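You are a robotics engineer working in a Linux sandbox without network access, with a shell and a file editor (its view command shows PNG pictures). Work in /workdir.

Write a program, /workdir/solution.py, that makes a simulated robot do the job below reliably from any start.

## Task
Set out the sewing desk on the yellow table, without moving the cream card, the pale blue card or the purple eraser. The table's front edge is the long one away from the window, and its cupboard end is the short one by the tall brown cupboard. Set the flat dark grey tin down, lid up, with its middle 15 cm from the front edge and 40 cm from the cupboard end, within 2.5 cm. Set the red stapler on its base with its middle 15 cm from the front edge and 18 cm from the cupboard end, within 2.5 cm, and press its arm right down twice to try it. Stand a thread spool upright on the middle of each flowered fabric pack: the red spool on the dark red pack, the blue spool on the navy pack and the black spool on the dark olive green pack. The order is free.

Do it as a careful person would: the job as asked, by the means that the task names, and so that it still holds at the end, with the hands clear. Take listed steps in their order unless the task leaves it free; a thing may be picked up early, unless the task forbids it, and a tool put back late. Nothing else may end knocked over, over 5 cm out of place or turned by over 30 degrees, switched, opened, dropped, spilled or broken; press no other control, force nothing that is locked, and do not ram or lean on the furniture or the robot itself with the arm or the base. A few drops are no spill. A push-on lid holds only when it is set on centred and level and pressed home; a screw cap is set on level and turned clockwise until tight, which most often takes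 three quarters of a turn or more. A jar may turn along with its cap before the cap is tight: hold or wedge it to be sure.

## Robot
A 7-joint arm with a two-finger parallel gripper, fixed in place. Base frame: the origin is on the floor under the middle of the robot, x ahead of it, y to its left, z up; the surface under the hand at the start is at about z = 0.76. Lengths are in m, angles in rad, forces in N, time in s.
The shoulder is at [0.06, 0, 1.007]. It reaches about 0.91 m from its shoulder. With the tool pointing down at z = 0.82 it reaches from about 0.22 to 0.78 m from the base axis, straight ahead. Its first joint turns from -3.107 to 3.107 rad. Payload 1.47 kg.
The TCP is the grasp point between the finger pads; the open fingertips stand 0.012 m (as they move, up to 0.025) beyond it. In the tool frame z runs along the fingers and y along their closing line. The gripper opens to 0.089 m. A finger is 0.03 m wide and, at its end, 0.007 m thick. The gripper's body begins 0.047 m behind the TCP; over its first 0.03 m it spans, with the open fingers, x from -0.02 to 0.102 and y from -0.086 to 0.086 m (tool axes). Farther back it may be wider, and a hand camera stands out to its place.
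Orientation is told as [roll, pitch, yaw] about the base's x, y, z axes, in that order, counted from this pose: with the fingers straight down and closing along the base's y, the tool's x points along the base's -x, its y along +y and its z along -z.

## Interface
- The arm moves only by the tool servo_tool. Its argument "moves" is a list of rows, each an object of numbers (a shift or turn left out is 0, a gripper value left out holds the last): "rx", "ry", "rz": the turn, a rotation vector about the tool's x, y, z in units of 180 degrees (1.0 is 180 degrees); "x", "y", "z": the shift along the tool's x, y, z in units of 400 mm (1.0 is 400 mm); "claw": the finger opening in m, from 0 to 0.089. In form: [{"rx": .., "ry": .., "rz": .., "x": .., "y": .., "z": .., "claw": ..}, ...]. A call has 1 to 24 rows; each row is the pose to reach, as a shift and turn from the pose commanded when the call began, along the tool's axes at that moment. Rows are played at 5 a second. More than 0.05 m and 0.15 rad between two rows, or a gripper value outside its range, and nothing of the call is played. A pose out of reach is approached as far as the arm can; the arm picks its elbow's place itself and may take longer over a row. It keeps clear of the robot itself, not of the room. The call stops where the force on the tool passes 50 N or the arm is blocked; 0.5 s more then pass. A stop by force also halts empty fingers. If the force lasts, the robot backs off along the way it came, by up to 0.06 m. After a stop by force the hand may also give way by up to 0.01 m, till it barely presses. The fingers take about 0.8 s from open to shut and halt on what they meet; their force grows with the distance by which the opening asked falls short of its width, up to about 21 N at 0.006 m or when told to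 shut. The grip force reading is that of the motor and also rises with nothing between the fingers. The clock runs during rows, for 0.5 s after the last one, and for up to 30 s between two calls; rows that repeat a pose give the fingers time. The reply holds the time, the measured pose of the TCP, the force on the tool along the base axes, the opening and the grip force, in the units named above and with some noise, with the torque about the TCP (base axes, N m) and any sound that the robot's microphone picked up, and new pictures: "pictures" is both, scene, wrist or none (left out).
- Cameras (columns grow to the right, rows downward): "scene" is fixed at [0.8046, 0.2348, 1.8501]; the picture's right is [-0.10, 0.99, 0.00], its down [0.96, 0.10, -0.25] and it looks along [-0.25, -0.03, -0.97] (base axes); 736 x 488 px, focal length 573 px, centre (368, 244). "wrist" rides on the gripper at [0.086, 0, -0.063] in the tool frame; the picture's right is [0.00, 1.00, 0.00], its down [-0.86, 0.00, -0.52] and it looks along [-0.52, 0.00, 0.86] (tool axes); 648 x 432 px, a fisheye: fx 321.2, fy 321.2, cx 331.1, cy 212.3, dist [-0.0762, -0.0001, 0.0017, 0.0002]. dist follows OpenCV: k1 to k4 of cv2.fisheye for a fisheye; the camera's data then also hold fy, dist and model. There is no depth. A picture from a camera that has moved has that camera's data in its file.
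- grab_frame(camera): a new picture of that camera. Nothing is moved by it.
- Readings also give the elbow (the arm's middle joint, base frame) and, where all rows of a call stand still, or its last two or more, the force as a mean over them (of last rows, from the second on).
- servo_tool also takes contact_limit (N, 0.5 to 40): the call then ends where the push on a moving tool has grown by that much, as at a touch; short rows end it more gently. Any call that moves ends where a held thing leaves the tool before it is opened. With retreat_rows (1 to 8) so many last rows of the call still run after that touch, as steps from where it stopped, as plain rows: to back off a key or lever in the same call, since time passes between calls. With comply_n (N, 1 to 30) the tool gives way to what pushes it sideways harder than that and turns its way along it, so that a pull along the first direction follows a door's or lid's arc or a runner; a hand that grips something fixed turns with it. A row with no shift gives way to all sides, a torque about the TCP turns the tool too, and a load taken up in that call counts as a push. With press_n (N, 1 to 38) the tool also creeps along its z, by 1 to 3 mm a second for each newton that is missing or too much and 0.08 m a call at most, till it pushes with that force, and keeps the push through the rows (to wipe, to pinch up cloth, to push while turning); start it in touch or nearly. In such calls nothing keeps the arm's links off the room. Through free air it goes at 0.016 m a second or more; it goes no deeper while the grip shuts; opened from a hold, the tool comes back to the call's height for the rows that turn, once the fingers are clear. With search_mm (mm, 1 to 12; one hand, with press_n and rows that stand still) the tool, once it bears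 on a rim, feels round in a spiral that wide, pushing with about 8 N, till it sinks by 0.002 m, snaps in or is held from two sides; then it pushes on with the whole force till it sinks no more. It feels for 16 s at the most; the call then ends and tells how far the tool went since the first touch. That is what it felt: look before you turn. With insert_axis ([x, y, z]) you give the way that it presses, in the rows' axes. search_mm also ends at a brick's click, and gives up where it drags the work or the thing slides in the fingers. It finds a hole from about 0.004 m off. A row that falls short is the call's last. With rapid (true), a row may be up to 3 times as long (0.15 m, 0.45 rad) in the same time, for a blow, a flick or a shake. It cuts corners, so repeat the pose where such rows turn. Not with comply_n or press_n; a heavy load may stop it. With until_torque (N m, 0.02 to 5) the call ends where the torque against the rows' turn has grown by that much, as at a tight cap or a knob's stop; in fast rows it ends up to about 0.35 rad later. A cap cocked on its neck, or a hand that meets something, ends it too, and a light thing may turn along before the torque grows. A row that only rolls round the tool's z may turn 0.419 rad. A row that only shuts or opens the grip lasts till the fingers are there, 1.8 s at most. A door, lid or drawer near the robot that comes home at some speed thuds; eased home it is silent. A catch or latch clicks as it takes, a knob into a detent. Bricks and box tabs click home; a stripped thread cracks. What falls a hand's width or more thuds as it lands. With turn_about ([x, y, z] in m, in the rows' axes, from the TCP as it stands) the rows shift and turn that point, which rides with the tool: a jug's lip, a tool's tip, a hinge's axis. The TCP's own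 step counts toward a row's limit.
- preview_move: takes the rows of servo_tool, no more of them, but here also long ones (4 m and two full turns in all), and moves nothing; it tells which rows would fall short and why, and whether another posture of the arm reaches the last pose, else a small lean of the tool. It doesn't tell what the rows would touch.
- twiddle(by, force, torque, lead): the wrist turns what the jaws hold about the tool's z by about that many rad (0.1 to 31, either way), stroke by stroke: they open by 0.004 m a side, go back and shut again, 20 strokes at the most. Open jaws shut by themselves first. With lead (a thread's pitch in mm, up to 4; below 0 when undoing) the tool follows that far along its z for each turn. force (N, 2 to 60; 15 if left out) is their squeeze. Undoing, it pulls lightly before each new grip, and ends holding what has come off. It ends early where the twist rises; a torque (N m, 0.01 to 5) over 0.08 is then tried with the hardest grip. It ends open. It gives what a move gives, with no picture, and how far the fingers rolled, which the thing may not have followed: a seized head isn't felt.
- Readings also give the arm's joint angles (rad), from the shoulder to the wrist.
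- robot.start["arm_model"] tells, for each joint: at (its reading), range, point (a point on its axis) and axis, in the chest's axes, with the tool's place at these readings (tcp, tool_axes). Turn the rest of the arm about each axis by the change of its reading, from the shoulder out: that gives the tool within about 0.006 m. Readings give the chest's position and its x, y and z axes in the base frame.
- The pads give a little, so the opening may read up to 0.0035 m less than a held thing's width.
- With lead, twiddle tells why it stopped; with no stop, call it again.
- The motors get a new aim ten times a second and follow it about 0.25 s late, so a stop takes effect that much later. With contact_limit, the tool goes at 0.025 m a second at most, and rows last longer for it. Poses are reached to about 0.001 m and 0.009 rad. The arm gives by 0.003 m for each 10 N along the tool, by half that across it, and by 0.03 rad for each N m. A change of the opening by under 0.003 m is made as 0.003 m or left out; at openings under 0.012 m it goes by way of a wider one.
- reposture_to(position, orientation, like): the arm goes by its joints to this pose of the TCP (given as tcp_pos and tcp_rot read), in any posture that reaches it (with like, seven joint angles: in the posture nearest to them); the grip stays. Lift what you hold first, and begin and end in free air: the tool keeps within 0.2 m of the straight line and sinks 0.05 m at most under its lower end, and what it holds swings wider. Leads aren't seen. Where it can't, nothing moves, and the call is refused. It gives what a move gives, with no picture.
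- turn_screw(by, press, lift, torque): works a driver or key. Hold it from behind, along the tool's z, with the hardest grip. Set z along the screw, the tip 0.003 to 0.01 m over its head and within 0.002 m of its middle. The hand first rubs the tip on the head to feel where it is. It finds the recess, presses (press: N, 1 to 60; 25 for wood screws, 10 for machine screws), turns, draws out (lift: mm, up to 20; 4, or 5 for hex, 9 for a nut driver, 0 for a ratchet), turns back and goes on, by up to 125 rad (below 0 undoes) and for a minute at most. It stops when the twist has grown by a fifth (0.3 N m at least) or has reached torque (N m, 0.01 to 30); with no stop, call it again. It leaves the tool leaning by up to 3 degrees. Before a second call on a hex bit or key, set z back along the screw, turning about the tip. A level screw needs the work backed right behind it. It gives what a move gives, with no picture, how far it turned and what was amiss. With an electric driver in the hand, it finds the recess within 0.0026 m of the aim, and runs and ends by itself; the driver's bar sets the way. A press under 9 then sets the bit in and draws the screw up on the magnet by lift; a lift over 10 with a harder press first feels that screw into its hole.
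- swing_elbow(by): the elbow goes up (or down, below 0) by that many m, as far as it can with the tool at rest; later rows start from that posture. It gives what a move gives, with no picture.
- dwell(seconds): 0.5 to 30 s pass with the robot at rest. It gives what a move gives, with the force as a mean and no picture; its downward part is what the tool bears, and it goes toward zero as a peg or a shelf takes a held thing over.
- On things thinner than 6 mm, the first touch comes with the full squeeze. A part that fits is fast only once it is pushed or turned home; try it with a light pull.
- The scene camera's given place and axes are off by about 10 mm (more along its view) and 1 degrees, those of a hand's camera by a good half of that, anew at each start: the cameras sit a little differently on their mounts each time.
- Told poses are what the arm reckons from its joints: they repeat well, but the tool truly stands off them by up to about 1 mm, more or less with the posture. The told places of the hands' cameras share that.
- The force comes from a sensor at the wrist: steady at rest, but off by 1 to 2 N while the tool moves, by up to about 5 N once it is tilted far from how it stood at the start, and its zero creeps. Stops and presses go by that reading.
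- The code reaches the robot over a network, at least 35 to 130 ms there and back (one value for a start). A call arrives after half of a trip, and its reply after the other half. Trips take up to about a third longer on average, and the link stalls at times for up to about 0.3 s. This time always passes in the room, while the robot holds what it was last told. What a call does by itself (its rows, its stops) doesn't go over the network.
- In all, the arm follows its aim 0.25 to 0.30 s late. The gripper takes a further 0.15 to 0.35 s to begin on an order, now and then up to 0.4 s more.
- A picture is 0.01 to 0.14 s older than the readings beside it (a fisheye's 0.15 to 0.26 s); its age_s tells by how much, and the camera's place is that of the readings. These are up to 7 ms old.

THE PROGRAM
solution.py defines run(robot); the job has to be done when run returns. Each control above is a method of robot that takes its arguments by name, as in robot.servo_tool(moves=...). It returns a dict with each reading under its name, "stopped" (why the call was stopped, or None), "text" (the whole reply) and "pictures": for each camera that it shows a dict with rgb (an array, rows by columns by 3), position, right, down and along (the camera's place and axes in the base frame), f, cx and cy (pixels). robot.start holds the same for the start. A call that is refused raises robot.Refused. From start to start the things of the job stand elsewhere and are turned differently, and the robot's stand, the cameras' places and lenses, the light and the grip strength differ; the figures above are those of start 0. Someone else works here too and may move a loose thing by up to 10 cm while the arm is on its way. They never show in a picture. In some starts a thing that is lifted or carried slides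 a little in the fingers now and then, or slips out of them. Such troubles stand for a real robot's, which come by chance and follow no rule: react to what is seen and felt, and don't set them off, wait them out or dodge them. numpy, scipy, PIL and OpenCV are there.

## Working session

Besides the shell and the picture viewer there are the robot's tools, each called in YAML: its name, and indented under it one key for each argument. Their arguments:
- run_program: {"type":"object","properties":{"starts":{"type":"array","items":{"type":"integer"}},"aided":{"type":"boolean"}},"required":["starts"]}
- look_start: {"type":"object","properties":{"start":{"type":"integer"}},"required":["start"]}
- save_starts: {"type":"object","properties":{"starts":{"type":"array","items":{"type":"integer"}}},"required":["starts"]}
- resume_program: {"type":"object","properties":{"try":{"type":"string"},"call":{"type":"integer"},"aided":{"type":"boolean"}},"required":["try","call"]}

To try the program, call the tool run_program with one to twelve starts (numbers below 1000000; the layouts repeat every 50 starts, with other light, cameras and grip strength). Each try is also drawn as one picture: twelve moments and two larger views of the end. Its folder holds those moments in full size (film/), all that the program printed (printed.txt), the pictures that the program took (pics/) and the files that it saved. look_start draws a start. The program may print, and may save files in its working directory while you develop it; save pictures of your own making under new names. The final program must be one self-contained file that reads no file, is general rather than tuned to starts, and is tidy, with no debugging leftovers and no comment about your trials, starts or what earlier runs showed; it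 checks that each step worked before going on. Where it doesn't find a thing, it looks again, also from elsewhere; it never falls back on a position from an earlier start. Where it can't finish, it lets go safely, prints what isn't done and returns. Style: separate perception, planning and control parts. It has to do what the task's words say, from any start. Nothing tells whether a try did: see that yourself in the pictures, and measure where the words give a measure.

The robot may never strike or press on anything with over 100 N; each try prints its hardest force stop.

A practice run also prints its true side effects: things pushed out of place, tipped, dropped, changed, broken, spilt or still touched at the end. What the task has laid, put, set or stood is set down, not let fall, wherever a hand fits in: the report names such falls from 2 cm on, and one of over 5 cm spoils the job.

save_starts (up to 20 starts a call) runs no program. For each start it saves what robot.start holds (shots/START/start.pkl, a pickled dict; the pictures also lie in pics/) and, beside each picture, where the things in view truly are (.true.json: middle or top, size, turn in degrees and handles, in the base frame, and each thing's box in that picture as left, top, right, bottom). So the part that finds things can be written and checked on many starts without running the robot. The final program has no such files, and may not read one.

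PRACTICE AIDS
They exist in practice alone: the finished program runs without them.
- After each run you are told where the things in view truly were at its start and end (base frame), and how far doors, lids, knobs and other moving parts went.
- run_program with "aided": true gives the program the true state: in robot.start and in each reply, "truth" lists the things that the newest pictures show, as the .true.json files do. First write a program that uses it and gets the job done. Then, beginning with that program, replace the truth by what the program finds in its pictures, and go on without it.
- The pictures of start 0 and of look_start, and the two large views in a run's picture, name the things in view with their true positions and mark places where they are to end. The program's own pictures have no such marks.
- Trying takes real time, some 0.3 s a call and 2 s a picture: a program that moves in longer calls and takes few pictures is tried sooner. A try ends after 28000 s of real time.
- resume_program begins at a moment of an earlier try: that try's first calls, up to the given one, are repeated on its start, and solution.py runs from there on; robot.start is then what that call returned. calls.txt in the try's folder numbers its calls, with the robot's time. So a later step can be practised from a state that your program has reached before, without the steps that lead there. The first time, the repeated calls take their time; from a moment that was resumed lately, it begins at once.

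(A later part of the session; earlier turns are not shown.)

run_program:
  starts: [502,503,507,518,519,520,523,537,538,540,541,544]
  aided: true

```text
start 502: the program ran to its end; ended at 441 s after 253 calls; force stops 0; side effects: none; picture: runs/020_start502/film.png
truly, at the start (base frame, m): button tin middle [0.457, 0.477, 0.771], turned -55.0 degrees; yellow table top [0.35, 0.52, 0.76], turned -90.0 degrees; stapler middle [0.361, 0.165, 0.776], turned -70.0 degrees; stapler arm middle [0.361, 0.164, 0.801], turned to -0.0 degrees (shut 0.0, open 9.0); thread spool middle [0.486, -0.089, 0.781], turned -2.0 degrees; red fabric pack middle [0.675, -0.035, 0.766], turned -72.0 degrees; thread spool middle [0.505, 0.201, 0.781], turned -162.0 degrees; navy fabric pack middle [0.563, 0.032, 0.773], turned -85.0 degrees; thread spool middle [0.696, 0.395, 0.781], turned 98.0 degrees; olive fabric pack middle [0.715, 0.117, 0.766], turned -68.0 degrees; cream gift card middle [0.254, 0.374, 0.76], turned 126.0 degrees; blue gift card middle [0.24, 0.545, 0.76], turned -13.0 degrees; eraser middle [0.209, 0.027, 0.766], turned 38.0 degrees; pink sewing kit middle [0.677, 0.254, 0.764], turned -90.0 degrees; button tin lid middle [0.457, 0.477, 0.788], turned to -0.0 degrees (shut 0.0, open 110.0); bead mug middle [0.67, 0.56, 0.807], turned -90.0 degrees
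truly, at the end (base frame, m): yellow table top [0.35, 0.52, 0.76], turned -90.0 degrees; stapler middle [0.337, -0.158, 0.776], turned -45.0 degrees; stapler arm middle [0.338, -0.159, 0.801], turned to -0.0 degrees (shut 0.0, open 9.0); thread spool middle [0.676, -0.036, 0.794], turned 43.0 degrees; red fabric pack middle [0.675, -0.035, 0.766], turned -72.0 degrees; thread spool middle [0.562, 0.034, 0.801], turned -179.0 degrees; navy fabric pack middle [0.563, 0.032, 0.773], turned -85.0 degrees; thread spool middle [0.717, 0.116, 0.794], turned 82.0 degrees; olive fabric pack middle [0.715, 0.117, 0.766], turned -68.0 degrees; cream gift card middle [0.254, 0.374, 0.76], turned 126.0 degrees; blue gift card middle [0.24, 0.545, 0.76], turned -13.0 degrees; eraser middle [0.209, 0.027, 0.766], turned 38.0 degrees; button tin lid middle [0.342, 0.058, 0.788], turned to -0.0 degrees (shut 0.0, open 110.0)
truly, parts that move: stapler arm turns from 0 (shut) to 9 (open) degrees: -0 at the start, -0 to 9 on the way, -0 at the end; button tin lid turns from 0 (shut) to 110 (open) degrees: -0 at the start, -0 to 2.8 on the way, -0 at the end; kitchen scale tare button slides from 0 (shut) to 2 (open) mm: -0 at the start, -0 to -0 on the way, -0 at the end
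Looking again: the press met no stop: None
The sewing desk is set out.

start 503: the program ran to its end; ended at 383 s after 206 calls; force stops 0; side effects: none; picture: runs/020_start503/film.png
truly, at the start (base frame, m): button tin middle [0.506, 0.392, 0.771], turned -55.0 degrees; yellow table top [0.45, 0.52, 0.76], turned -90.0 degrees; stapler middle [0.409, 0.165, 0.776], turned -70.0 degrees; stapler arm middle [0.41, 0.164, 0.801], turned to -0.0 degrees (shut 0.0, open 9.0); thread spool middle [0.54, -0.023, 0.781], turned 82.0 degrees; red fabric pack middle [0.775, -0.035, 0.766], turned -72.0 degrees; thread spool middle [0.663, 0.265, 0.781], turned 67.0 degrees; navy fabric pack middle [0.663, 0.032, 0.773], turned -85.0 degrees; thread spool middle [0.675, 0.353, 0.781], turned 151.0 degrees; olive fabric pack middle [0.815, 0.116, 0.766], turned -68.0 degrees; cream gift card middle [0.344, 0.322, 0.76], turned 12.0 degrees; blue gift card middle [0.464, 0.531, 0.76], turned 102.0 degrees; eraser middle [0.375, -0.13, 0.766], turned -61.0 degrees; button tin lid middle [0.506, 0.392, 0.788], turned to -0.0 degrees (shut 0.0, open 110.0); dream catcher kit middle [0.659, -0.214, 0.86], turned -90.0 degrees; colouring kit middle [0.713, -0.184, 0.891], turned -91.0 degrees
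truly, at the end (base frame, m): button tin middle [0.439, 0.057, 0.771], turned -165.0 degrees; yellow table top [0.45, 0.52, 0.76], turned -90.0 degrees; stapler middle [0.458, -0.151, 0.776], turned -135.0 degrees; stapler arm middle [0.457, -0.152, 0.801], turned to -0.0 degrees (shut 0.0, open 9.0); thread spool middle [0.777, -0.036, 0.794], turned 37.0 degrees; red fabric pack middle [0.775, -0.035, 0.766], turned -72.0 degrees; thread spool middle [0.662, 0.033, 0.801], turned 31.0 degrees; navy fabric pack middle [0.663, 0.032, 0.773], turned -85.0 degrees; thread spool middle [0.816, 0.116, 0.794], turned 136.0 degrees; olive fabric pack middle [0.815, 0.116, 0.766], turned -68.0 degrees; cream gift card middle [0.344, 0.322, 0.76], turned 12.0 degrees; blue gift card middle [0.464, 0.531, 0.76], turned 102.0 degrees; eraser middle [0.375, -0.13, 0.766], turned -61.0 degrees; button tin lid middle [0.439, 0.057, 0.788], turned to -0.0 degrees (shut 0.0, open 110.0)
truly, parts that move: stapler arm turns from 0 (shut) to 9 (open) degrees: -0 at the start, -0 to 9 on the way, -0 at the end; button tin lid turns from 0 (shut) to 110 (open) degrees: -0 at the start, -0 to 1.4 on the way, -0 at the end
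Looking again: the stapler is not where it should be
The sewing desk is set out.

start 507: the program ran to its end; ended at 336 s after 188 calls; force stops 0; side effects: none; picture: runs/020_start507/film.png
truly, at the start (base frame, m): button tin middle [0.466, 0.405, 0.771], turned -55.0 degrees; yellow table top [0.4, 0.47, 0.76], turned -90.0 degrees; stapler middle [0.435, 0.062, 0.776], turned -70.0 degrees; stapler arm middle [0.435, 0.061, 0.801], turned to -0.0 degrees (shut 0.0, open 9.0); thread spool middle [0.529, -0.144, 0.781], turned -158.0 degrees; red fabric pack middle [0.725, -0.085, 0.766], turned -72.0 degrees; thread spool middle [0.564, 0.159, 0.781], turned 140.0 degrees; navy fabric pack middle [0.613, -0.018, 0.773], turned -85.0 degrees; thread spool middle [0.637, 0.293, 0.781], turned 160.0 degrees; olive fabric pack middle [0.765, 0.066, 0.766], turned -68.0 degrees; cream gift card middle [0.291, 0.306, 0.76], turned -173.0 degrees; blue gift card middle [0.31, 0.682, 0.76], turned 78.0 degrees; eraser middle [0.284, -0.161, 0.766], turned 41.0 degrees; colouring kit middle [0.663, -0.234, 0.891], turned -91.0 degrees; dream catcher kit middle [0.609, -0.264, 0.86], turned -90.0 degrees; scratch art kit middle [0.634, -0.268, 0.867], turned -91.0 degrees
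truly, at the end (base frame, m): yellow table top [0.4, 0.47, 0.76], turned -90.0 degrees; stapler middle [0.391, -0.21, 0.776], turned -46.0 degrees; stapler arm middle [0.392, -0.211, 0.801], turned to -0.0 degrees (shut 0.0, open 9.0); thread spool middle [0.727, -0.084, 0.794], turned -158.0 degrees; red fabric pack middle [0.725, -0.085, 0.766], turned -72.0 degrees; thread spool middle [0.613, -0.014, 0.801], turned 120.0 degrees; navy fabric pack middle [0.613, -0.018, 0.773], turned -85.0 degrees; thread spool middle [0.765, 0.066, 0.794], turned 145.0 degrees; olive fabric pack middle [0.765, 0.066, 0.766], turned -68.0 degrees; cream gift card middle [0.291, 0.306, 0.76], turned -173.0 degrees; blue gift card middle [0.31, 0.682, 0.76], turned 78.0 degrees; eraser middle [0.284, -0.161, 0.766], turned 41.0 degrees; button tin lid middle [0.392, 0.008, 0.788], turned to -0.0 degrees (shut 0.0, open 110.0)
truly, parts that move: stapler arm turns from 0 (shut) to 9 (open) degrees: -0 at the start, -0 to 9 on the way, -0 at the end; button tin lid turns from 0 (shut) to 110 (open) degrees: -0 at the start, -0 to 1 on the way, -0 at the end; kitchen scale tare button slides from 0 (shut) to 2 (open) mm: -0 at the start, -0 to -0 on the way, -0 at the end
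The sewing desk is set out.

start 518: the program ran to its end; ended at 306 s after 189 calls; force stops 0; side effects: none; picture: runs/020_start518/film.png
truly, at the start (base frame, m): button tin middle [0.492, 0.202, 0.771], turned -55.0 degrees; yellow table top [0.4, 0.47, 0.76], turned -90.0 degrees; stapler middle [0.356, 0.06, 0.776], turned -70.0 degrees; stapler arm middle [0.356, 0.059, 0.801], turned to -0.0 degrees (shut 0.0, open 9.0); thread spool middle [0.525, -0.132, 0.781], turned 73.0 degrees; red fabric pack middle [0.725, -0.085, 0.766], turned -72.0 degrees; thread spool middle [0.605, 0.193, 0.781], turned 177.0 degrees; navy fabric pack middle [0.613, -0.018, 0.773], turned -85.0 degrees; thread spool middle [0.724, 0.355, 0.781], turned 4.0 degrees; olive fabric pack middle [0.765, 0.067, 0.766], turned -68.0 degrees; cream gift card middle [0.309, 0.322, 0.76], turned -92.0 degrees; blue gift card middle [0.444, 0.436, 0.76], turned -41.0 degrees; eraser middle [0.441, -0.241, 0.766], turned -71.0 degrees; button tin lid middle [0.492, 0.202, 0.788], turned to -0.0 degrees (shut 0.0, open 110.0); pink sewing kit middle [0.727, 0.204, 0.764], turned -90.0 degrees
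truly, at the end (base frame, m): button tin middle [0.388, 0.011, 0.771], turned -15.0 degrees; yellow table top [0.4, 0.47, 0.76], turned -90.0 degrees; stapler middle [0.383, -0.214, 0.776], turned -75.0 degrees; stapler arm middle [0.384, -0.215, 0.801], turned to -0.0 degrees (shut 0.0, open 9.0); thread spool middle [0.726, -0.086, 0.794], turned 118.0 degrees; red fabric pack middle [0.725, -0.085, 0.766], turned -72.0 degrees; thread spool middle [0.613, -0.018, 0.801], turned 161.0 degrees; navy fabric pack middle [0.613, -0.018, 0.773], turned -85.0 degrees; thread spool middle [0.768, 0.064, 0.794], turned -13.0 degrees; olive fabric pack middle [0.765, 0.067, 0.766], turned -68.0 degrees; cream gift card middle [0.309, 0.322, 0.76], turned -92.0 degrees; blue gift card middle [0.444, 0.436, 0.76], turned -41.0 degrees; eraser middle [0.441, -0.241, 0.766], turned -71.0 degrees; button tin lid middle [0.388, 0.011, 0.788], turned to -0.0 degrees (shut 0.0, open 110.0)
truly, parts that move: stapler arm turns from 0 (shut) to 9 (open) degrees: -0 at the start, -0 to 9 on the way, -0 at the end; button tin lid turns from 0 (shut) to 110 (open) degrees: -0 at the start, -0 to 1 on the way, -0 at the end; kitchen scale tare button slides from 0 (shut) to 2 (open) mm: -0 at the start, -0 to -0 on the way, -0 at the end
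The sewing desk is set out.

start 519: the program ran to its end; ended at 306 s after 182 calls; force stops 0; side effects: none; picture: runs/020_start519/film.png
truly, at the start (base frame, m): button tin middle [0.491, 0.548, 0.771], turned -55.0 degrees; yellow table top [0.45, 0.52, 0.76], turned -90.0 degrees; stapler middle [0.49, 0.07, 0.776], turned -70.0 degrees; stapler arm middle [0.49, 0.069, 0.801], turned to -0.0 degrees (shut 0.0, open 9.0); thread spool middle [0.574, -0.109, 0.781], turned 172.0 degrees; red fabric pack middle [0.775, -0.035, 0.766], turned -72.0 degrees; thread spool middle [0.652, 0.244, 0.781], turned -71.0 degrees; navy fabric pack middle [0.663, 0.032, 0.773], turned -85.0 degrees; thread spool middle [0.68, 0.385, 0.781], turned -56.0 degrees; olive fabric pack middle [0.815, 0.116, 0.766], turned -68.0 degrees; cream gift card middle [0.396, 0.309, 0.76], turned 60.0 degrees; blue gift card middle [0.335, 0.488, 0.76], turned -120.0 degrees; eraser middle [0.346, -0.213, 0.766], turned 114.0 degrees
truly, at the end (base frame, m): button tin middle [0.442, 0.059, 0.771], turned -120.0 degrees; yellow table top [0.45, 0.52, 0.76], turned -90.0 degrees; stapler middle [0.439, -0.16, 0.776], turned -31.0 degrees; stapler arm middle [0.44, -0.161, 0.801], turned to -0.0 degrees (shut 0.0, open 9.0); thread spool middle [0.777, -0.037, 0.794], turned -173.0 degrees; red fabric pack middle [0.775, -0.035, 0.766], turned -72.0 degrees; thread spool middle [0.663, 0.032, 0.801], turned -104.0 degrees; navy fabric pack middle [0.663, 0.032, 0.773], turned -85.0 degrees; thread spool middle [0.817, 0.117, 0.794], turned -71.0 degrees; olive fabric pack middle [0.815, 0.116, 0.766], turned -68.0 degrees; cream gift card middle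 [0.396, 0.309, 0.76], turned 60.0 degrees; blue gift card middle [0.335, 0.488, 0.76], turned -120.0 degrees; eraser middle [0.346, -0.213, 0.766], turned 114.0 degrees; button tin lid middle [0.442, 0.059, 0.788], turned to -0.0 degrees (shut 0.0, open 110.0)
truly, parts that move: stapler arm turns from 0 (shut) to 9 (open) degrees: -0 at the start, -0 to 9 on the way, -0 at the end; button tin lid turns from 0 (shut) to 110 (open) degrees: -0 at the start, -0 to 0.9 on the way, -0 at the end
The sewing desk is set out.

start 520: the program ran to its end; ended at 328 s after 186 calls; force stops 0; side effects: none; picture: runs/020_start520/film.png
truly, at the start (base frame, m): button tin middle [0.499, 0.358, 0.771], turned -55.0 degrees; yellow table top [0.4, 0.47, 0.76], turned -90.0 degrees; stapler middle [0.519, 0.194, 0.776], turned -70.0 degrees; stapler arm middle [0.52, 0.193, 0.801], turned to -0.0 degrees (shut 0.0, open 9.0); thread spool middle [0.54, -0.148, 0.781], turned 4.0 degrees; red fabric pack middle [0.725, -0.085, 0.766], turned -72.0 degrees; thread spool middle [0.618, 0.166, 0.781], turned 0.0 degrees; navy fabric pack middle [0.613, -0.018, 0.773], turned -85.0 degrees; thread spool middle [0.709, 0.344, 0.781], turned -23.0 degrees; olive fabric pack middle [0.765, 0.066, 0.766], turned -68.0 degrees; cream gift card middle [0.296, 0.163, 0.76], turned 15.0 degrees; blue gift card middle [0.328, 0.413, 0.76], turned 161.0 degrees; eraser middle [0.363, -0.309, 0.766], turned -19.0 degrees; button tin lid middle [0.499, 0.358, 0.788], turned to -0.0 degrees (shut 0.0, open 110.0)
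truly, at the end (base frame, m): button tin middle [0.389, 0.008, 0.771], turned -165.0 degrees; yellow table top [0.4, 0.47, 0.76], turned -90.0 degrees; stapler middle [0.388, -0.21, 0.776], turned -165.0 degrees; stapler arm middle [0.387, -0.211, 0.801], turned to -0.0 degrees (shut 0.0, open 9.0); thread spool middle [0.726, -0.086, 0.794], turned 4.0 degrees; red fabric pack middle [0.725, -0.085, 0.766], turned -72.0 degrees; thread spool middle [0.611, -0.017, 0.801], turned -15.0 degrees; navy fabric pack middle [0.612, -0.018, 0.773], turned -85.0 degrees; thread spool middle [0.766, 0.067, 0.794], turned -53.0 degrees; olive fabric pack middle [0.765, 0.066, 0.766], turned -68.0 degrees; cream gift card middle [0.296, 0.163, 0.76], turned 15.0 degrees; blue gift card middle [0.328, 0.413, 0.76], turned 161.0 degrees; eraser middle [0.363, -0.309, 0.766], turned -19.0 degrees; button tin lid middle [0.389, 0.008, 0.789], turned to 0.1 degrees (shut 0.0, open 110.0)
truly, parts that move: stapler arm turns from 0 (shut) to 9 (open) degrees: -0 at the start, -0 to 9 on the way, -0 at the end; button tin lid turns from 0 (shut) to 110 (open) degrees: -0 at the start, -0 to 0.5 on the way, 0.1 at the end; kitchen scale tare button slides from 0 (shut) to 2 (open) mm: -0 at the start, -0 to -0 on the way, -0 at the end
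The sewing desk is set out.

start 523: the program ran to its end; ended at 319 s after 184 calls; force stops 0; side effects: none; picture: runs/020_start523/film.png
truly, at the start (base frame, m): button tin middle [0.479, 0.338, 0.771], turned -55.0 degrees; yellow table top [0.4, 0.52, 0.76], turned -90.0 degrees; stapler middle [0.359, 0.06, 0.776], turned -70.0 degrees; stapler arm middle [0.359, 0.059, 0.801], turned to -0.0 degrees (shut 0.0, open 9.0); thread spool middle [0.5, -0.06, 0.781], turned -90.0 degrees; red fabric pack middle [0.725, -0.035, 0.766], turned -72.0 degrees; thread spool middle [0.598, 0.26, 0.781], turned 173.0 degrees; navy fabric pack middle [0.613, 0.032, 0.773], turned -85.0 degrees; thread spool middle [0.773, 0.37, 0.781], turned -122.0 degrees; olive fabric pack middle [0.765, 0.116, 0.766], turned -68.0 degrees; cream gift card middle [0.329, 0.511, 0.76], turned -41.0 degrees; blue gift card middle [0.395, 0.651, 0.76], turned -139.0 degrees; eraser middle [0.447, -0.062, 0.766], turned -102.0 degrees; colouring kit middle [0.663, -0.184, 0.891], turned -91.0 degrees; button tin lid middle [0.479, 0.338, 0.788], turned to -0.0 degrees (shut 0.0, open 110.0); dream catcher kit middle [0.609, -0.214, 0.86], turned -90.0 degrees
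truly, at the end (base frame, m): button tin middle [0.389, 0.058, 0.771], turned -150.0 degrees; yellow table top [0.4, 0.52, 0.76], turned -90.0 degrees; stapler middle [0.39, -0.159, 0.776], turned -30.0 degrees; stapler arm middle [0.391, -0.16, 0.801], turned to -0.0 degrees (shut 0.0, open 9.0); thread spool middle [0.726, -0.034, 0.794], turned -32.0 degrees; red fabric pack middle [0.725, -0.035, 0.766], turned -72.0 degrees; thread spool middle [0.612, 0.034, 0.801], turned 139.0 degrees; navy fabric pack middle [0.613, 0.032, 0.773], turned -85.0 degrees; thread spool middle [0.767, 0.117, 0.794], turned -137.0 degrees; olive fabric pack middle [0.765, 0.116, 0.766], turned -68.0 degrees; cream gift card middle [0.329, 0.511, 0.76], turned -41.0 degrees; blue gift card middle [0.395, 0.651, 0.76], turned -139.0 degrees; eraser middle [0.447, -0.062, 0.766], turned -102.0 degrees; button tin lid middle [0.389, 0.058, 0.788], turned to -0.0 degrees (shut 0.0, open 110.0)
truly, parts that move: stapler arm turns from 0 (shut) to 9 (open) degrees: -0 at the start, -0 to 9 on the way, -0 at the end; button tin lid turns from 0 (shut) to 110 (open) degrees: -0 at the start, -0 to 1 on the way, -0 at the end; kitchen scale tare button slides from 0 (shut) to 2 (open) mm: -0 at the start, -0 to -0 on the way, -0 at the end
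The sewing desk is set out.

start 537: the program ran to its end; ended at 310 s after 182 calls; force stops 0; side effects: none; picture: runs/020_start537/film.png
truly, at the start (base frame, m): button tin middle [0.522, 0.438, 0.771], turned -55.0 degrees; yellow table top [0.4, 0.52, 0.76], turned -90.0 degrees; stapler middle [0.347, 0.062, 0.776], turned -70.0 degrees; stapler arm middle [0.347, 0.061, 0.801], turned to -0.0 degrees (shut 0.0, open 9.0); thread spool middle [0.494, 0.034, 0.781], turned 1.0 degrees; red fabric pack middle [0.725, -0.035, 0.766], turned -72.0 degrees; thread spool middle [0.6, 0.2, 0.781], turned -90.0 degrees; navy fabric pack middle [0.613, 0.032, 0.773], turned -85.0 degrees; thread spool middle [0.613, 0.263, 0.781], turned 167.0 degrees; olive fabric pack middle [0.765, 0.117, 0.766], turned -68.0 degrees; cream gift card middle [0.321, 0.23, 0.76], turned -68.0 degrees; blue gift card middle [0.306, 0.571, 0.76], turned -14.0 degrees; eraser middle [0.51, -0.127, 0.766], turned 83.0 degrees; button tin lid middle [0.522, 0.438, 0.788], turned to -0.0 degrees (shut 0.0, open 110.0); pink sewing kit middle [0.727, 0.254, 0.764], turned -90.0 degrees; weighing bowl middle [0.585, 0.63, 0.783], turned -90.0 degrees
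truly, at the end (base frame, m): button tin middle [0.389, 0.058, 0.771], turned -150.0 degrees; yellow table top [0.4, 0.52, 0.76], turned -90.0 degrees; stapler middle [0.389, -0.16, 0.776], turned -30.0 degrees; stapler arm middle [0.391, -0.16, 0.801], turned to -0.0 degrees (shut 0.0, open 9.0); thread spool middle [0.725, -0.036, 0.794], turned -43.0 degrees; red fabric pack middle [0.725, -0.035, 0.766], turned -72.0 degrees; thread spool middle [0.612, 0.033, 0.801], turned -110.0 degrees; navy fabric pack middle [0.613, 0.032, 0.773], turned -85.0 degrees; thread spool middle [0.767, 0.117, 0.794], turned 137.0 degrees; olive fabric pack middle [0.765, 0.117, 0.766], turned -68.0 degrees; cream gift card middle [0.321, 0.23, 0.76], turned -68.0 degrees; blue gift card middle [0.306, 0.571, 0.76], turned -14.0 degrees; eraser middle [0.51, -0.127, 0.766], turned 83.0 degrees; button tin lid middle [0.389, 0.058, 0.788], turned to -0.0 degrees (shut 0.0, open 110.0)
truly, parts that move: stapler arm turns from 0 (shut) to 9 (open) degrees: -0 at the start, -0 to 9 on the way, -0 at the end; button tin lid turns from 0 (shut) to 110 (open) degrees: -0 at the start, -0 to 1.3 on the way, -0 at the end
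The sewing desk is set out.

start 538: the program ran to its end; ended at 323 s after 187 calls; force stops 0; side effects: none; picture: runs/020_start538/film.png
truly, at the start (base frame, m): button tin middle [0.689, -0.061, 0.771], turned -100.0 degrees; yellow table top [0.686, 0.12, 0.76], turned -135.0 degrees; stapler middle [0.436, -0.134, 0.776], turned -115.0 degrees; stapler arm middle [0.436, -0.135, 0.801], turned to -0.0 degrees (shut 0.0, open 9.0); thread spool middle [0.349, -0.346, 0.781], turned -5.0 degrees; red fabric pack middle [0.523, -0.502, 0.766], turned -117.0 degrees; thread spool middle [0.615, -0.223, 0.781], turned 1.0 degrees; navy fabric pack middle [0.491, -0.375, 0.773], turned -130.0 degrees; thread spool middle [0.846, -0.241, 0.781], turned 62.0 degrees; olive fabric pack middle [0.659, -0.423, 0.766], turned -113.0 degrees; cream gift card middle [0.509, 0.031, 0.76], turned 18.0 degrees; blue gift card middle [0.729, 0.193, 0.76], turned 33.0 degrees; eraser middle [0.201, -0.287, 0.766], turned -152.0 degrees; button tin lid middle [0.689, -0.061, 0.788], turned to -0.0 degrees (shut 0.0, open 110.0)
truly, at the end (base frame, m): button tin middle [0.351, -0.2, 0.771], turned 165.0 degrees; yellow table top [0.686, 0.12, 0.76], turned -135.0 degrees; stapler middle [0.197, -0.355, 0.776], turned 180.0 degrees; stapler arm middle [0.195, -0.355, 0.801], turned to -0.0 degrees (shut 0.0, open 9.0); thread spool middle [0.522, -0.504, 0.794], turned -50.0 degrees; red fabric pack middle [0.523, -0.502, 0.766], turned -117.0 degrees; thread spool middle [0.492, -0.374, 0.801], turned -16.0 degrees; navy fabric pack middle [0.491, -0.375, 0.773], turned -130.0 degrees; thread spool middle [0.659, -0.424, 0.794], turned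 50.0 degrees; olive fabric pack middle [0.659, -0.423, 0.766], turned -113.0 degrees; cream gift card middle [0.509, 0.031, 0.76], turned 18.0 degrees; blue gift card middle [0.729, 0.193, 0.76], turned 33.0 degrees; eraser middle [0.201, -0.287, 0.766], turned -152.0 degrees; button tin lid middle [0.352, -0.2, 0.788], turned to -0.0 degrees (shut 0.0, open 110.0)
truly, parts that move: stapler arm turns from 0 (shut) to 9 (open) degrees: -0 at the start, -0 to 9 on the way, -0 at the end; button tin lid turns from 0 (shut) to 110 (open) degrees: -0 at the start, -0 to 1 on the way, -0 at the end; kitchen scale tare button slides from 0 (shut) to 2 (open) mm: -0 at the start, -0 to -0 on the way, -0 at the end
The sewing desk is set out.

start 540: the program ran to its end; ended at 331 s after 192 calls; force stops 0; side effects: none; picture: runs/020_start540/film.png
truly, at the start (base frame, m): button tin middle [0.548, 0.461, 0.771], turned -55.0 degrees; yellow table top [0.45, 0.57, 0.76], turned -90.0 degrees; stapler middle [0.349, 0.154, 0.776], turned -70.0 degrees; stapler arm middle [0.35, 0.153, 0.801], turned to -0.0 degrees (shut 0.0, open 9.0); thread spool middle [0.543, 0.058, 0.781], turned -18.0 degrees; red fabric pack middle [0.775, 0.015, 0.766], turned -72.0 degrees; thread spool middle [0.616, 0.269, 0.781], turned 57.0 degrees; navy fabric pack middle [0.663, 0.082, 0.773], turned -85.0 degrees; thread spool middle [0.605, 0.332, 0.781], turned 100.0 degrees; olive fabric pack middle [0.815, 0.166, 0.766], turned -68.0 degrees; cream gift card middle [0.335, 0.456, 0.76], turned 128.0 degrees; blue gift card middle [0.46, 0.761, 0.76], turned 174.0 degrees; eraser middle [0.563, -0.153, 0.766], turned 136.0 degrees; dream catcher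 kit middle [0.659, -0.164, 0.86], turned -90.0 degrees; scratch art kit middle [0.684, -0.168, 0.867], turned -91.0 degrees; colouring kit middle [0.713, -0.134, 0.891], turned -91.0 degrees
truly, at the end (base frame, m): yellow table top [0.45, 0.57, 0.76], turned -90.0 degrees; stapler middle [0.439, -0.109, 0.776], turned -165.0 degrees; stapler arm middle [0.437, -0.11, 0.801], turned to -0.0 degrees (shut 0.0, open 9.0); thread spool middle [0.776, 0.015, 0.794], turned -48.0 degrees; red fabric pack middle [0.775, 0.015, 0.766], turned -72.0 degrees; thread spool middle [0.662, 0.084, 0.801], turned 43.0 degrees; navy fabric pack middle [0.663, 0.082, 0.773], turned -85.0 degrees; thread spool middle [0.815, 0.167, 0.794], turned 10.0 degrees; olive fabric pack middle [0.815, 0.166, 0.766], turned -68.0 degrees; cream gift card middle [0.335, 0.456, 0.76], turned 128.0 degrees; blue gift card middle [0.46, 0.761, 0.76], turned 174.0 degrees; eraser middle [0.563, -0.153, 0.766], turned 136.0 degrees; button tin lid middle [0.442, 0.109, 0.788], turned to -0.0 degrees (shut 0.0, open 110.0)
truly, parts that move: stapler arm turns from 0 (shut) to 9 (open) degrees: -0 at the start, -0 to 9 on the way, -0 at the end; button tin lid turns from 0 (shut) to 110 (open) degrees: -0 at the start, -0 to 1 on the way, -0 at the end; kitchen scale tare button slides from 0 (shut) to 2 (open) mm: -0 at the start, -0 to -0 on the way, -0 at the end
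The sewing desk is set out.

start 541: the program ran to its end; ended at 341 s after 186 calls; force stops 0; side effects: none; picture: runs/020_start541/film.png
truly, at the start (base frame, m): button tin middle [0.547, 0.203, 0.771], turned -55.0 degrees; yellow table top [0.45, 0.47, 0.76], turned -90.0 degrees; stapler middle [0.479, 0.031, 0.776], turned -70.0 degrees; stapler arm middle [0.479, 0.03, 0.801], turned to -0.0 degrees (shut 0.0, open 9.0); thread spool middle [0.55, -0.11, 0.781], turned -90.0 degrees; red fabric pack middle [0.775, -0.085, 0.766], turned -72.0 degrees; thread spool middle [0.641, 0.181, 0.781], turned -175.0 degrees; navy fabric pack middle [0.663, -0.018, 0.773], turned -85.0 degrees; thread spool middle [0.786, 0.358, 0.781], turned 111.0 degrees; olive fabric pack middle [0.815, 0.066, 0.766], turned -68.0 degrees; cream gift card middle [0.402, 0.246, 0.76], turned 59.0 degrees; blue gift card middle [0.57, 0.407, 0.76], turned -128.0 degrees; eraser middle [0.419, -0.184, 0.766], turned 94.0 degrees; button tin lid middle [0.547, 0.203, 0.788], turned to -0.0 degrees (shut 0.0, open 110.0); weighing bowl middle [0.635, 0.58, 0.783], turned -90.0 degrees
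truly, at the end (base frame, m): button tin middle [0.439, 0.012, 0.771], turned -15.0 degrees; yellow table top [0.45, 0.47, 0.76], turned -90.0 degrees; stapler middle [0.459, -0.215, 0.776], turned 90.0 degrees; stapler arm middle [0.459, -0.213, 0.801], turned to -0.0 degrees (shut 0.0, open 9.0); thread spool middle [0.774, -0.086, 0.794], turned -31.0 degrees; red fabric pack middle [0.775, -0.085, 0.766], turned -72.0 degrees; thread spool middle [0.662, -0.018, 0.801], turned 167.0 degrees; navy fabric pack middle [0.663, -0.018, 0.773], turned -85.0 degrees; thread spool middle [0.817, 0.065, 0.794], turned 97.0 degrees; olive fabric pack middle [0.815, 0.066, 0.766], turned -68.0 degrees; cream gift card middle [0.402, 0.246, 0.76], turned 59.0 degrees; blue gift card middle [0.57, 0.407, 0.76], turned -128.0 degrees; eraser middle [0.419, -0.184, 0.766], turned 94.0 degrees; button tin lid middle [0.439, 0.012, 0.788], turned to -0.0 degrees (shut 0.0, open 110.0)
truly, parts that move: stapler arm turns from 0 (shut) to 9 (open) degrees: -0 at the start, -0 to 9 on the way, -0 at the end; button tin lid turns from 0 (shut) to 110 (open) degrees: -0 at the start, -0 to 1.1 on the way, -0 at the end; kitchen scale tare button slides from 0 (shut) to 2 (open) mm: -0 at the start, -0 to -0 on the way, -0 at the end
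The sewing desk is set out.

start 544: the program ran to its end; ended at 584 s after 334 calls; force stops 0; side effects: none; picture: runs/020_start544/film.png
truly, at the start (base frame, m): button tin middle [0.398, 0.105, 0.771], turned -55.0 degrees; yellow table top [0.35, 0.27, 0.76], turned -90.0 degrees; stapler middle [0.378, -0.218, 0.776], turned -70.0 degrees; stapler arm middle [0.378, -0.219, 0.801], turned to -0.0 degrees (shut 0.0, open 9.0); thread spool middle [0.469, -0.331, 0.781], turned -119.0 degrees; red fabric pack middle [0.675, -0.285, 0.766], turned -72.0 degrees; thread spool middle [0.562, -0.029, 0.781], turned 102.0 degrees; navy fabric pack middle [0.563, -0.218, 0.773], turned -85.0 degrees; thread spool middle [0.765, 0.149, 0.781], turned -22.0 degrees; olive fabric pack middle [0.715, -0.133, 0.766], turned -68.0 degrees; cream gift card middle [0.246, 0.219, 0.76], turned 67.0 degrees; blue gift card middle [0.34, 0.358, 0.76], turned -54.0 degrees; eraser middle [0.258, -0.358, 0.766], turned -25.0 degrees; dream catcher kit middle [0.559, -0.464, 0.86], turned -90.0 degrees; scratch art kit middle [0.584, -0.468, 0.867], turned -91.0 degrees; colouring kit middle [0.613, -0.434, 0.891], turned -91.0 degrees
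truly, at the end (base frame, m): button tin middle [0.341, -0.187, 0.771], turned -45.0 degrees; yellow table top [0.35, 0.27, 0.76], turned -90.0 degrees; stapler middle [0.34, -0.408, 0.776], turned -90.0 degrees; stapler arm middle [0.34, -0.409, 0.801], turned to -0.0 degrees (shut 0.0, open 9.0); thread spool middle [0.675, -0.285, 0.794], turned -88.0 degrees; red fabric pack middle [0.675, -0.285, 0.766], turned -72.0 degrees; thread spool middle [0.562, -0.216, 0.801], turned 124.0 degrees; navy fabric pack middle [0.563, -0.218, 0.773], turned -85.0 degrees; thread spool middle [0.716, -0.133, 0.794], turned -21.0 degrees; olive fabric pack middle [0.715, -0.133, 0.766], turned -68.0 degrees; cream gift card middle [0.246, 0.219, 0.76], turned 67.0 degrees; blue gift card middle [0.34, 0.358, 0.76], turned -54.0 degrees; eraser middle [0.258, -0.358, 0.766], turned -25.0 degrees; button tin lid middle [0.341, -0.187, 0.788], turned to 0.0 degrees (shut 0.0, open 110.0)
truly, parts that move: stapler arm turns from 0 (shut) to 9 (open) degrees: -0 at the start, -0 to 9 on the way, -0 at the end; button tin lid turns from 0 (shut) to 110 (open) degrees: -0 at the start, -0 to 1.1 on the way, 0 at the end; kitchen scale tare button slides from 0 (shut) to 2 (open) mm: -0 at the start, -0 to -0 on the way, -0 at the end
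Looking again: the stapler is not where it should be
Looking again: the press met no stop: None
Looking again: it slipped out of the fingers
The sewing desk is set out.
```

```bash
cd /workdir; cat runs/020_start502/events.txt | head -100; ls runs | tail -15
```

```text
[31] LOOK pic 9 tinn:267,816,0 star:172,505,0 erar:19,366,0 redk:486,305,-2 olik:526,457,-3 navk:372,372,7 blal:506,735,-1 redl:296,251,0 blul:315,541,0
[31] TRANSFER red spool cost 3.2 reh 0.0 tilt 1.00>1.00 twist -1.4 -0.7 goal off 0
[48]   sight red spool pic 9 moved 1.0 q 0.87
[52]   sight red spool pic 11 moved 0.5 q 0.94
[54]   closed 0.0273
[77]   set_down 1.0 push 3.12
[81]   sight red spool pic 14 moved 1.0 q 0.87
[81] TRANSFER stapler cost 0.3 reh 0.0 tilt 0.00>0.00 twist 1.5 0.2 goal off 0
[93]   sight stapler pic 15 moved 0.5 q 0.83
[98]   sight stapler pic 17 moved 0.5 q 0.82
[100]   closed 0.0353
[129]   set_down 0.0 push 2.63
[134]   sight stapler pic 20 moved 1.6 q 0.83
[142]   sight stapler pic 21 moved 1.1 q 0.89
[153] SURPRISE the press met no stop: None holding False width 0.0
[189] LOOK pic 32 tinn:268,817,0 erar:19,366,0 star:125,121,0 redk:486,305,-2 olik:526,456,-3 navk:372,372,7 blal:506,735,0 redl:486,304,13 blul:315,541,0
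[189] TRANSFER stapler cost 5.5 reh 0.0 tilt 0.20>0.20 twist -2.4 -0.3 goal off 0
[207]   sight stapler pic 32 moved 7.6 q 0.61
[211]   sight stapler pic 34 moved 4.8 q 0.72
[213]   closed 0.0347
[241]   set_down 0.3 push 2.51
[246]   sight stapler pic 37 moved 2.7 q 0.61
[252]   sight stapler pic 38 moved 0.0 q 0.64
[262]   press depth 12.0
[272]   press depth 12.2
[272] TRANSFER tin cost 0.6 reh 0.1 tilt 0.30>0.30 twist 1.4 1.1 goal off 0
[285]   sight tin pic 40 moved 1.5 q 0.93
[290]   sight tin pic 42 moved 1.1 q 0.93
[292]   closed 0.0707
[307]   set_down 7.2 push 2.61
[312]   sight tin pic 45 moved 3.6 q 0.92
[320]   sight tin pic 46 moved 1.4 q 0.91
[330]   press depth -0.1
[330] TRANSFER black spool cost 0.7 reh 0.0 tilt 0.55>0.55 twist -0.3 -0.2 goal off 0
[339]   sight black spool pic 48 moved 1.0 q 0.94
[343]   sight black spool pic 50 moved 0.5 q 0.89
[345]   closed 0.0273
[365]   set_down 2.3 push 2.67
[370]   sight black spool pic 53 moved 1.4 q 0.85
[370] TRANSFER blue spool cost 0.0 reh 0.0 tilt 0.00>0.00 twist -0.1 -0.1 goal off 0
[378]   sight blue spool pic 54 moved 1.0 q 0.91
[382]   sight blue spool pic 56 moved 0.0 q 0.91
[385]   closed 0.0273
[404]   set_down 1.5 push 0.77
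[408]   sight blue spool pic 59 moved 2.7 q 0.86
[441] LOOK pic 69 star:148,182,0 tinn:153,396,0 erar:19,366,0 redk:485,305,-1 olik:526,456,-3 navk:373,372,2 blal:527,457,13 redl:486,305,13 blul:371,375,20
real 815s
019_start319
019_start321
019_start322
020_start502
020_start503
020_start507
020_start518
020_start519
020_start520
020_start523
020_start537
020_start538
020_start540
020_start541
020_start544
```

```bash
cd /workdir; cat parts/e_control.py
```

```text
# ======================================================================================
# Control
# ======================================================================================

class Surprise(Exception):
    """Something is not as it was believed to be, so the table has to be looked over again."""


class Arm:
    """Turns poses into rows, and keeps track of the pose and the opening that were last commanded."""

    def __init__(self, robot):
        self.robot, self.joints = robot, Joints(robot.start)
        self.reading = robot.start
        self.aim = self.pose
        self.claw = OPEN
        self.holding = False

    @property
    def pose(self):
        return Pose.read(self.reading)

    @property
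    def width(self):
        return self.reading["gripper_width"]

    @property
    def push(self):
        """The upward force on the tool."""
        mean = self.reading.get("mean force")
        return float((self.reading["ft_force"] if mean is None else mean)[2])

    def row(self, pose):
        shift = (pose.point - self.aim.point) @ self.aim.axes / 0.4
        spin = Rotation.from_matrix(self.aim.axes.T @ pose.axes).as_rotvec() / np.pi
        return dict(zip(("x", "y", "z", "rx", "ry", "rz", "claw"), map(float, (*shift, *spin, self.claw))))

    def play(self, poses, **options):
        """Plays the poses as rows; returns why the robot stopped, or None."""
        for first in range(0, len(poses), 24):
            batch = poses[first:first + 24]
            self.reading = self.robot.servo_tool(moves=[self.row(pose) for pose in batch], **options)
            stopped = self.reading["stopped"]
            if not (stopped or options) and np.linalg.norm(self.pose.point - batch[-1].point) > 0.015:
                stopped = "the arm fell short"
            self.aim = self.pose if stopped else batch[-1]
            if self.holding and (self.width < 0.015 or "left the tool" in (stopped or "")):
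                self.holding = False
                raise Surprise("it slipped out of the fingers")
            if stopped:
                return stopped
        return None

    def follow(self, waypoints, pace=1.0, settle=1):
        """Moves through the waypoints, easing in and out; `pace` scales the speed."""
        stops = [self.aim, *waypoints]
        lengths = [a.rows_to(b) / pace + 1e-6 for a, b in zip(stops, stops[1:])]
        marks = np.concatenate([[0.0], np.cumsum(lengths)])
        count = int(np.ceil(marks[-1] + 1.3))
        speeds = np.minimum(np.minimum(np.arange(1, count + 1), np.arange(count, 0, -1)) / 1.7, 1.0)
        poses = []
        for mark in np.cumsum(speeds) * marks[-1] / speeds.sum():
            leg = min(np.searchsorted(marks, mark), len(lengths)) - 1
            poses.append(stops[leg].toward(stops[leg + 1], min((mark - marks[leg]) / lengths[leg], 1.0)))
        return self.play(poses + [stops[-1]] * settle)

    def go(self, waypoints, pace=1.0):
        """Moves through free air, and comes to rest right on the last pose."""
        goal, stopped = waypoints[-1], self.follow(waypoints, pace, settle=3)
        for _ in range(2):
            off = np.linalg.norm(self.pose.point - goal.point) + 0.1 * np.abs(self.pose.axes - goal.axes).max()
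            if stopped or off < 0.0022:
                break
            self.aim = self.pose
            stopped = self.follow([goal], pace, settle=3)
        if stopped:
            raise Surprise(f"the arm did not get through: {stopped}")

    def reposture(self, pose):
        """Goes to the pose by the joints, into the posture with the elbow up and the wrist unwound.
        Where the joints find no way, it goes there by rows first."""
        for _ in range(2):
            try:
                self.reading = self.robot.reposture_to(position=pose.point.tolist(), orientation=pose.angles,
                                                       like=self.joints.fresh(pose).tolist())
            except self.robot.Refused:
                self.follow([pose])
            else:
                self.aim = self.pose if self.reading["stopped"] else pose
                return

    def feel(self, pose, force, step=0.02):
        """Moves slowly to the pose; stops, and returns why, where it meets something."""
        count = int(np.linalg.norm(pose.point - self.aim.point) / step) + 1
        return self.play([self.aim.toward(pose, (k + 1) / count) for k in range(count)], contact_limit=force)

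    def lower_till(self, push, lowest, step=0.001):
        """Steps down till the upward force has come to `push` and stays; False if it never does."""
        while self.aim.point[2] > lowest:
            self.play([self.aim.raised(-step)] * 3)
            if self.push > push:
                self.rest()
                if self.push > push - 0.25:
                    return True
        return False

    def rest(self):
        self.play([self.aim] * 4)

    def grip(self, claw):
        self.claw, self.holding = claw, False
        self.rest()

    def close_on(self, width):
        self.grip(0.0)
        self.holding = self.width > 0.015
        if abs(self.width - width) > 0.005:
            raise Surprise("the fingers did not close on it as they should")

    def carry(self, route):
        self.go(route[:1], pace=0.3)
        self.go(route[1:], pace=0.4)

    def set_down(self, place, weight, give):
        """Lowers the held thing till it is borne, which may be up to `give` below the place.
        Returns how far above the place that was."""
        free = self.push
        if self.feel(place.raised(0.009), 2.0):
            self.go([self.aim.raised(0.003)], pace=0.3)
        if not self.lower_till(free + 0.7 + 0.7 * weight, place.point[2] - give):
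            raise Surprise("nothing bears it there")
        return self.pose.point[2] - place.point[2]

    def press(self, pose, force):
        """Presses down from just over the pose and comes up again; returns how far under the pose it was stopped."""
        self.go([pose.raised(0.006)], pace=0.4)
        free = self.push
        stopped = self.play([self.aim] * 20, press_n=force)
        depth, met = pose.point[2] - self.pose.point[2], self.push - free
        self.aim = self.pose
        self.go([pose.raised(0.012)], pace=0.3)
        if met < 0.5 * force:
            raise Surprise(f"the press met no stop: {stopped}")
        return depth

    def withdraw(self):
        """Sets down whatever is held, lets go and rises."""
        if self.holding:
            with suppress(Surprise):
                self.rest()
                self.feel(self.aim.at_height(TABLE_Z + 0.02), 2.0, step=0.002)
        self.grip(self.claw or min(self.width + 0.025, OPEN))
        self.rest()
        self.follow([over(self.aim)], pace=0.4)

    def view(self, camera, mount_error):
        view = View(self.robot.grab_frame(camera=camera)["pictures"][camera], mount_error)
        view.hide_robot(self.pose, self.width, np.array(self.reading["elbow"]))
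        return view
```

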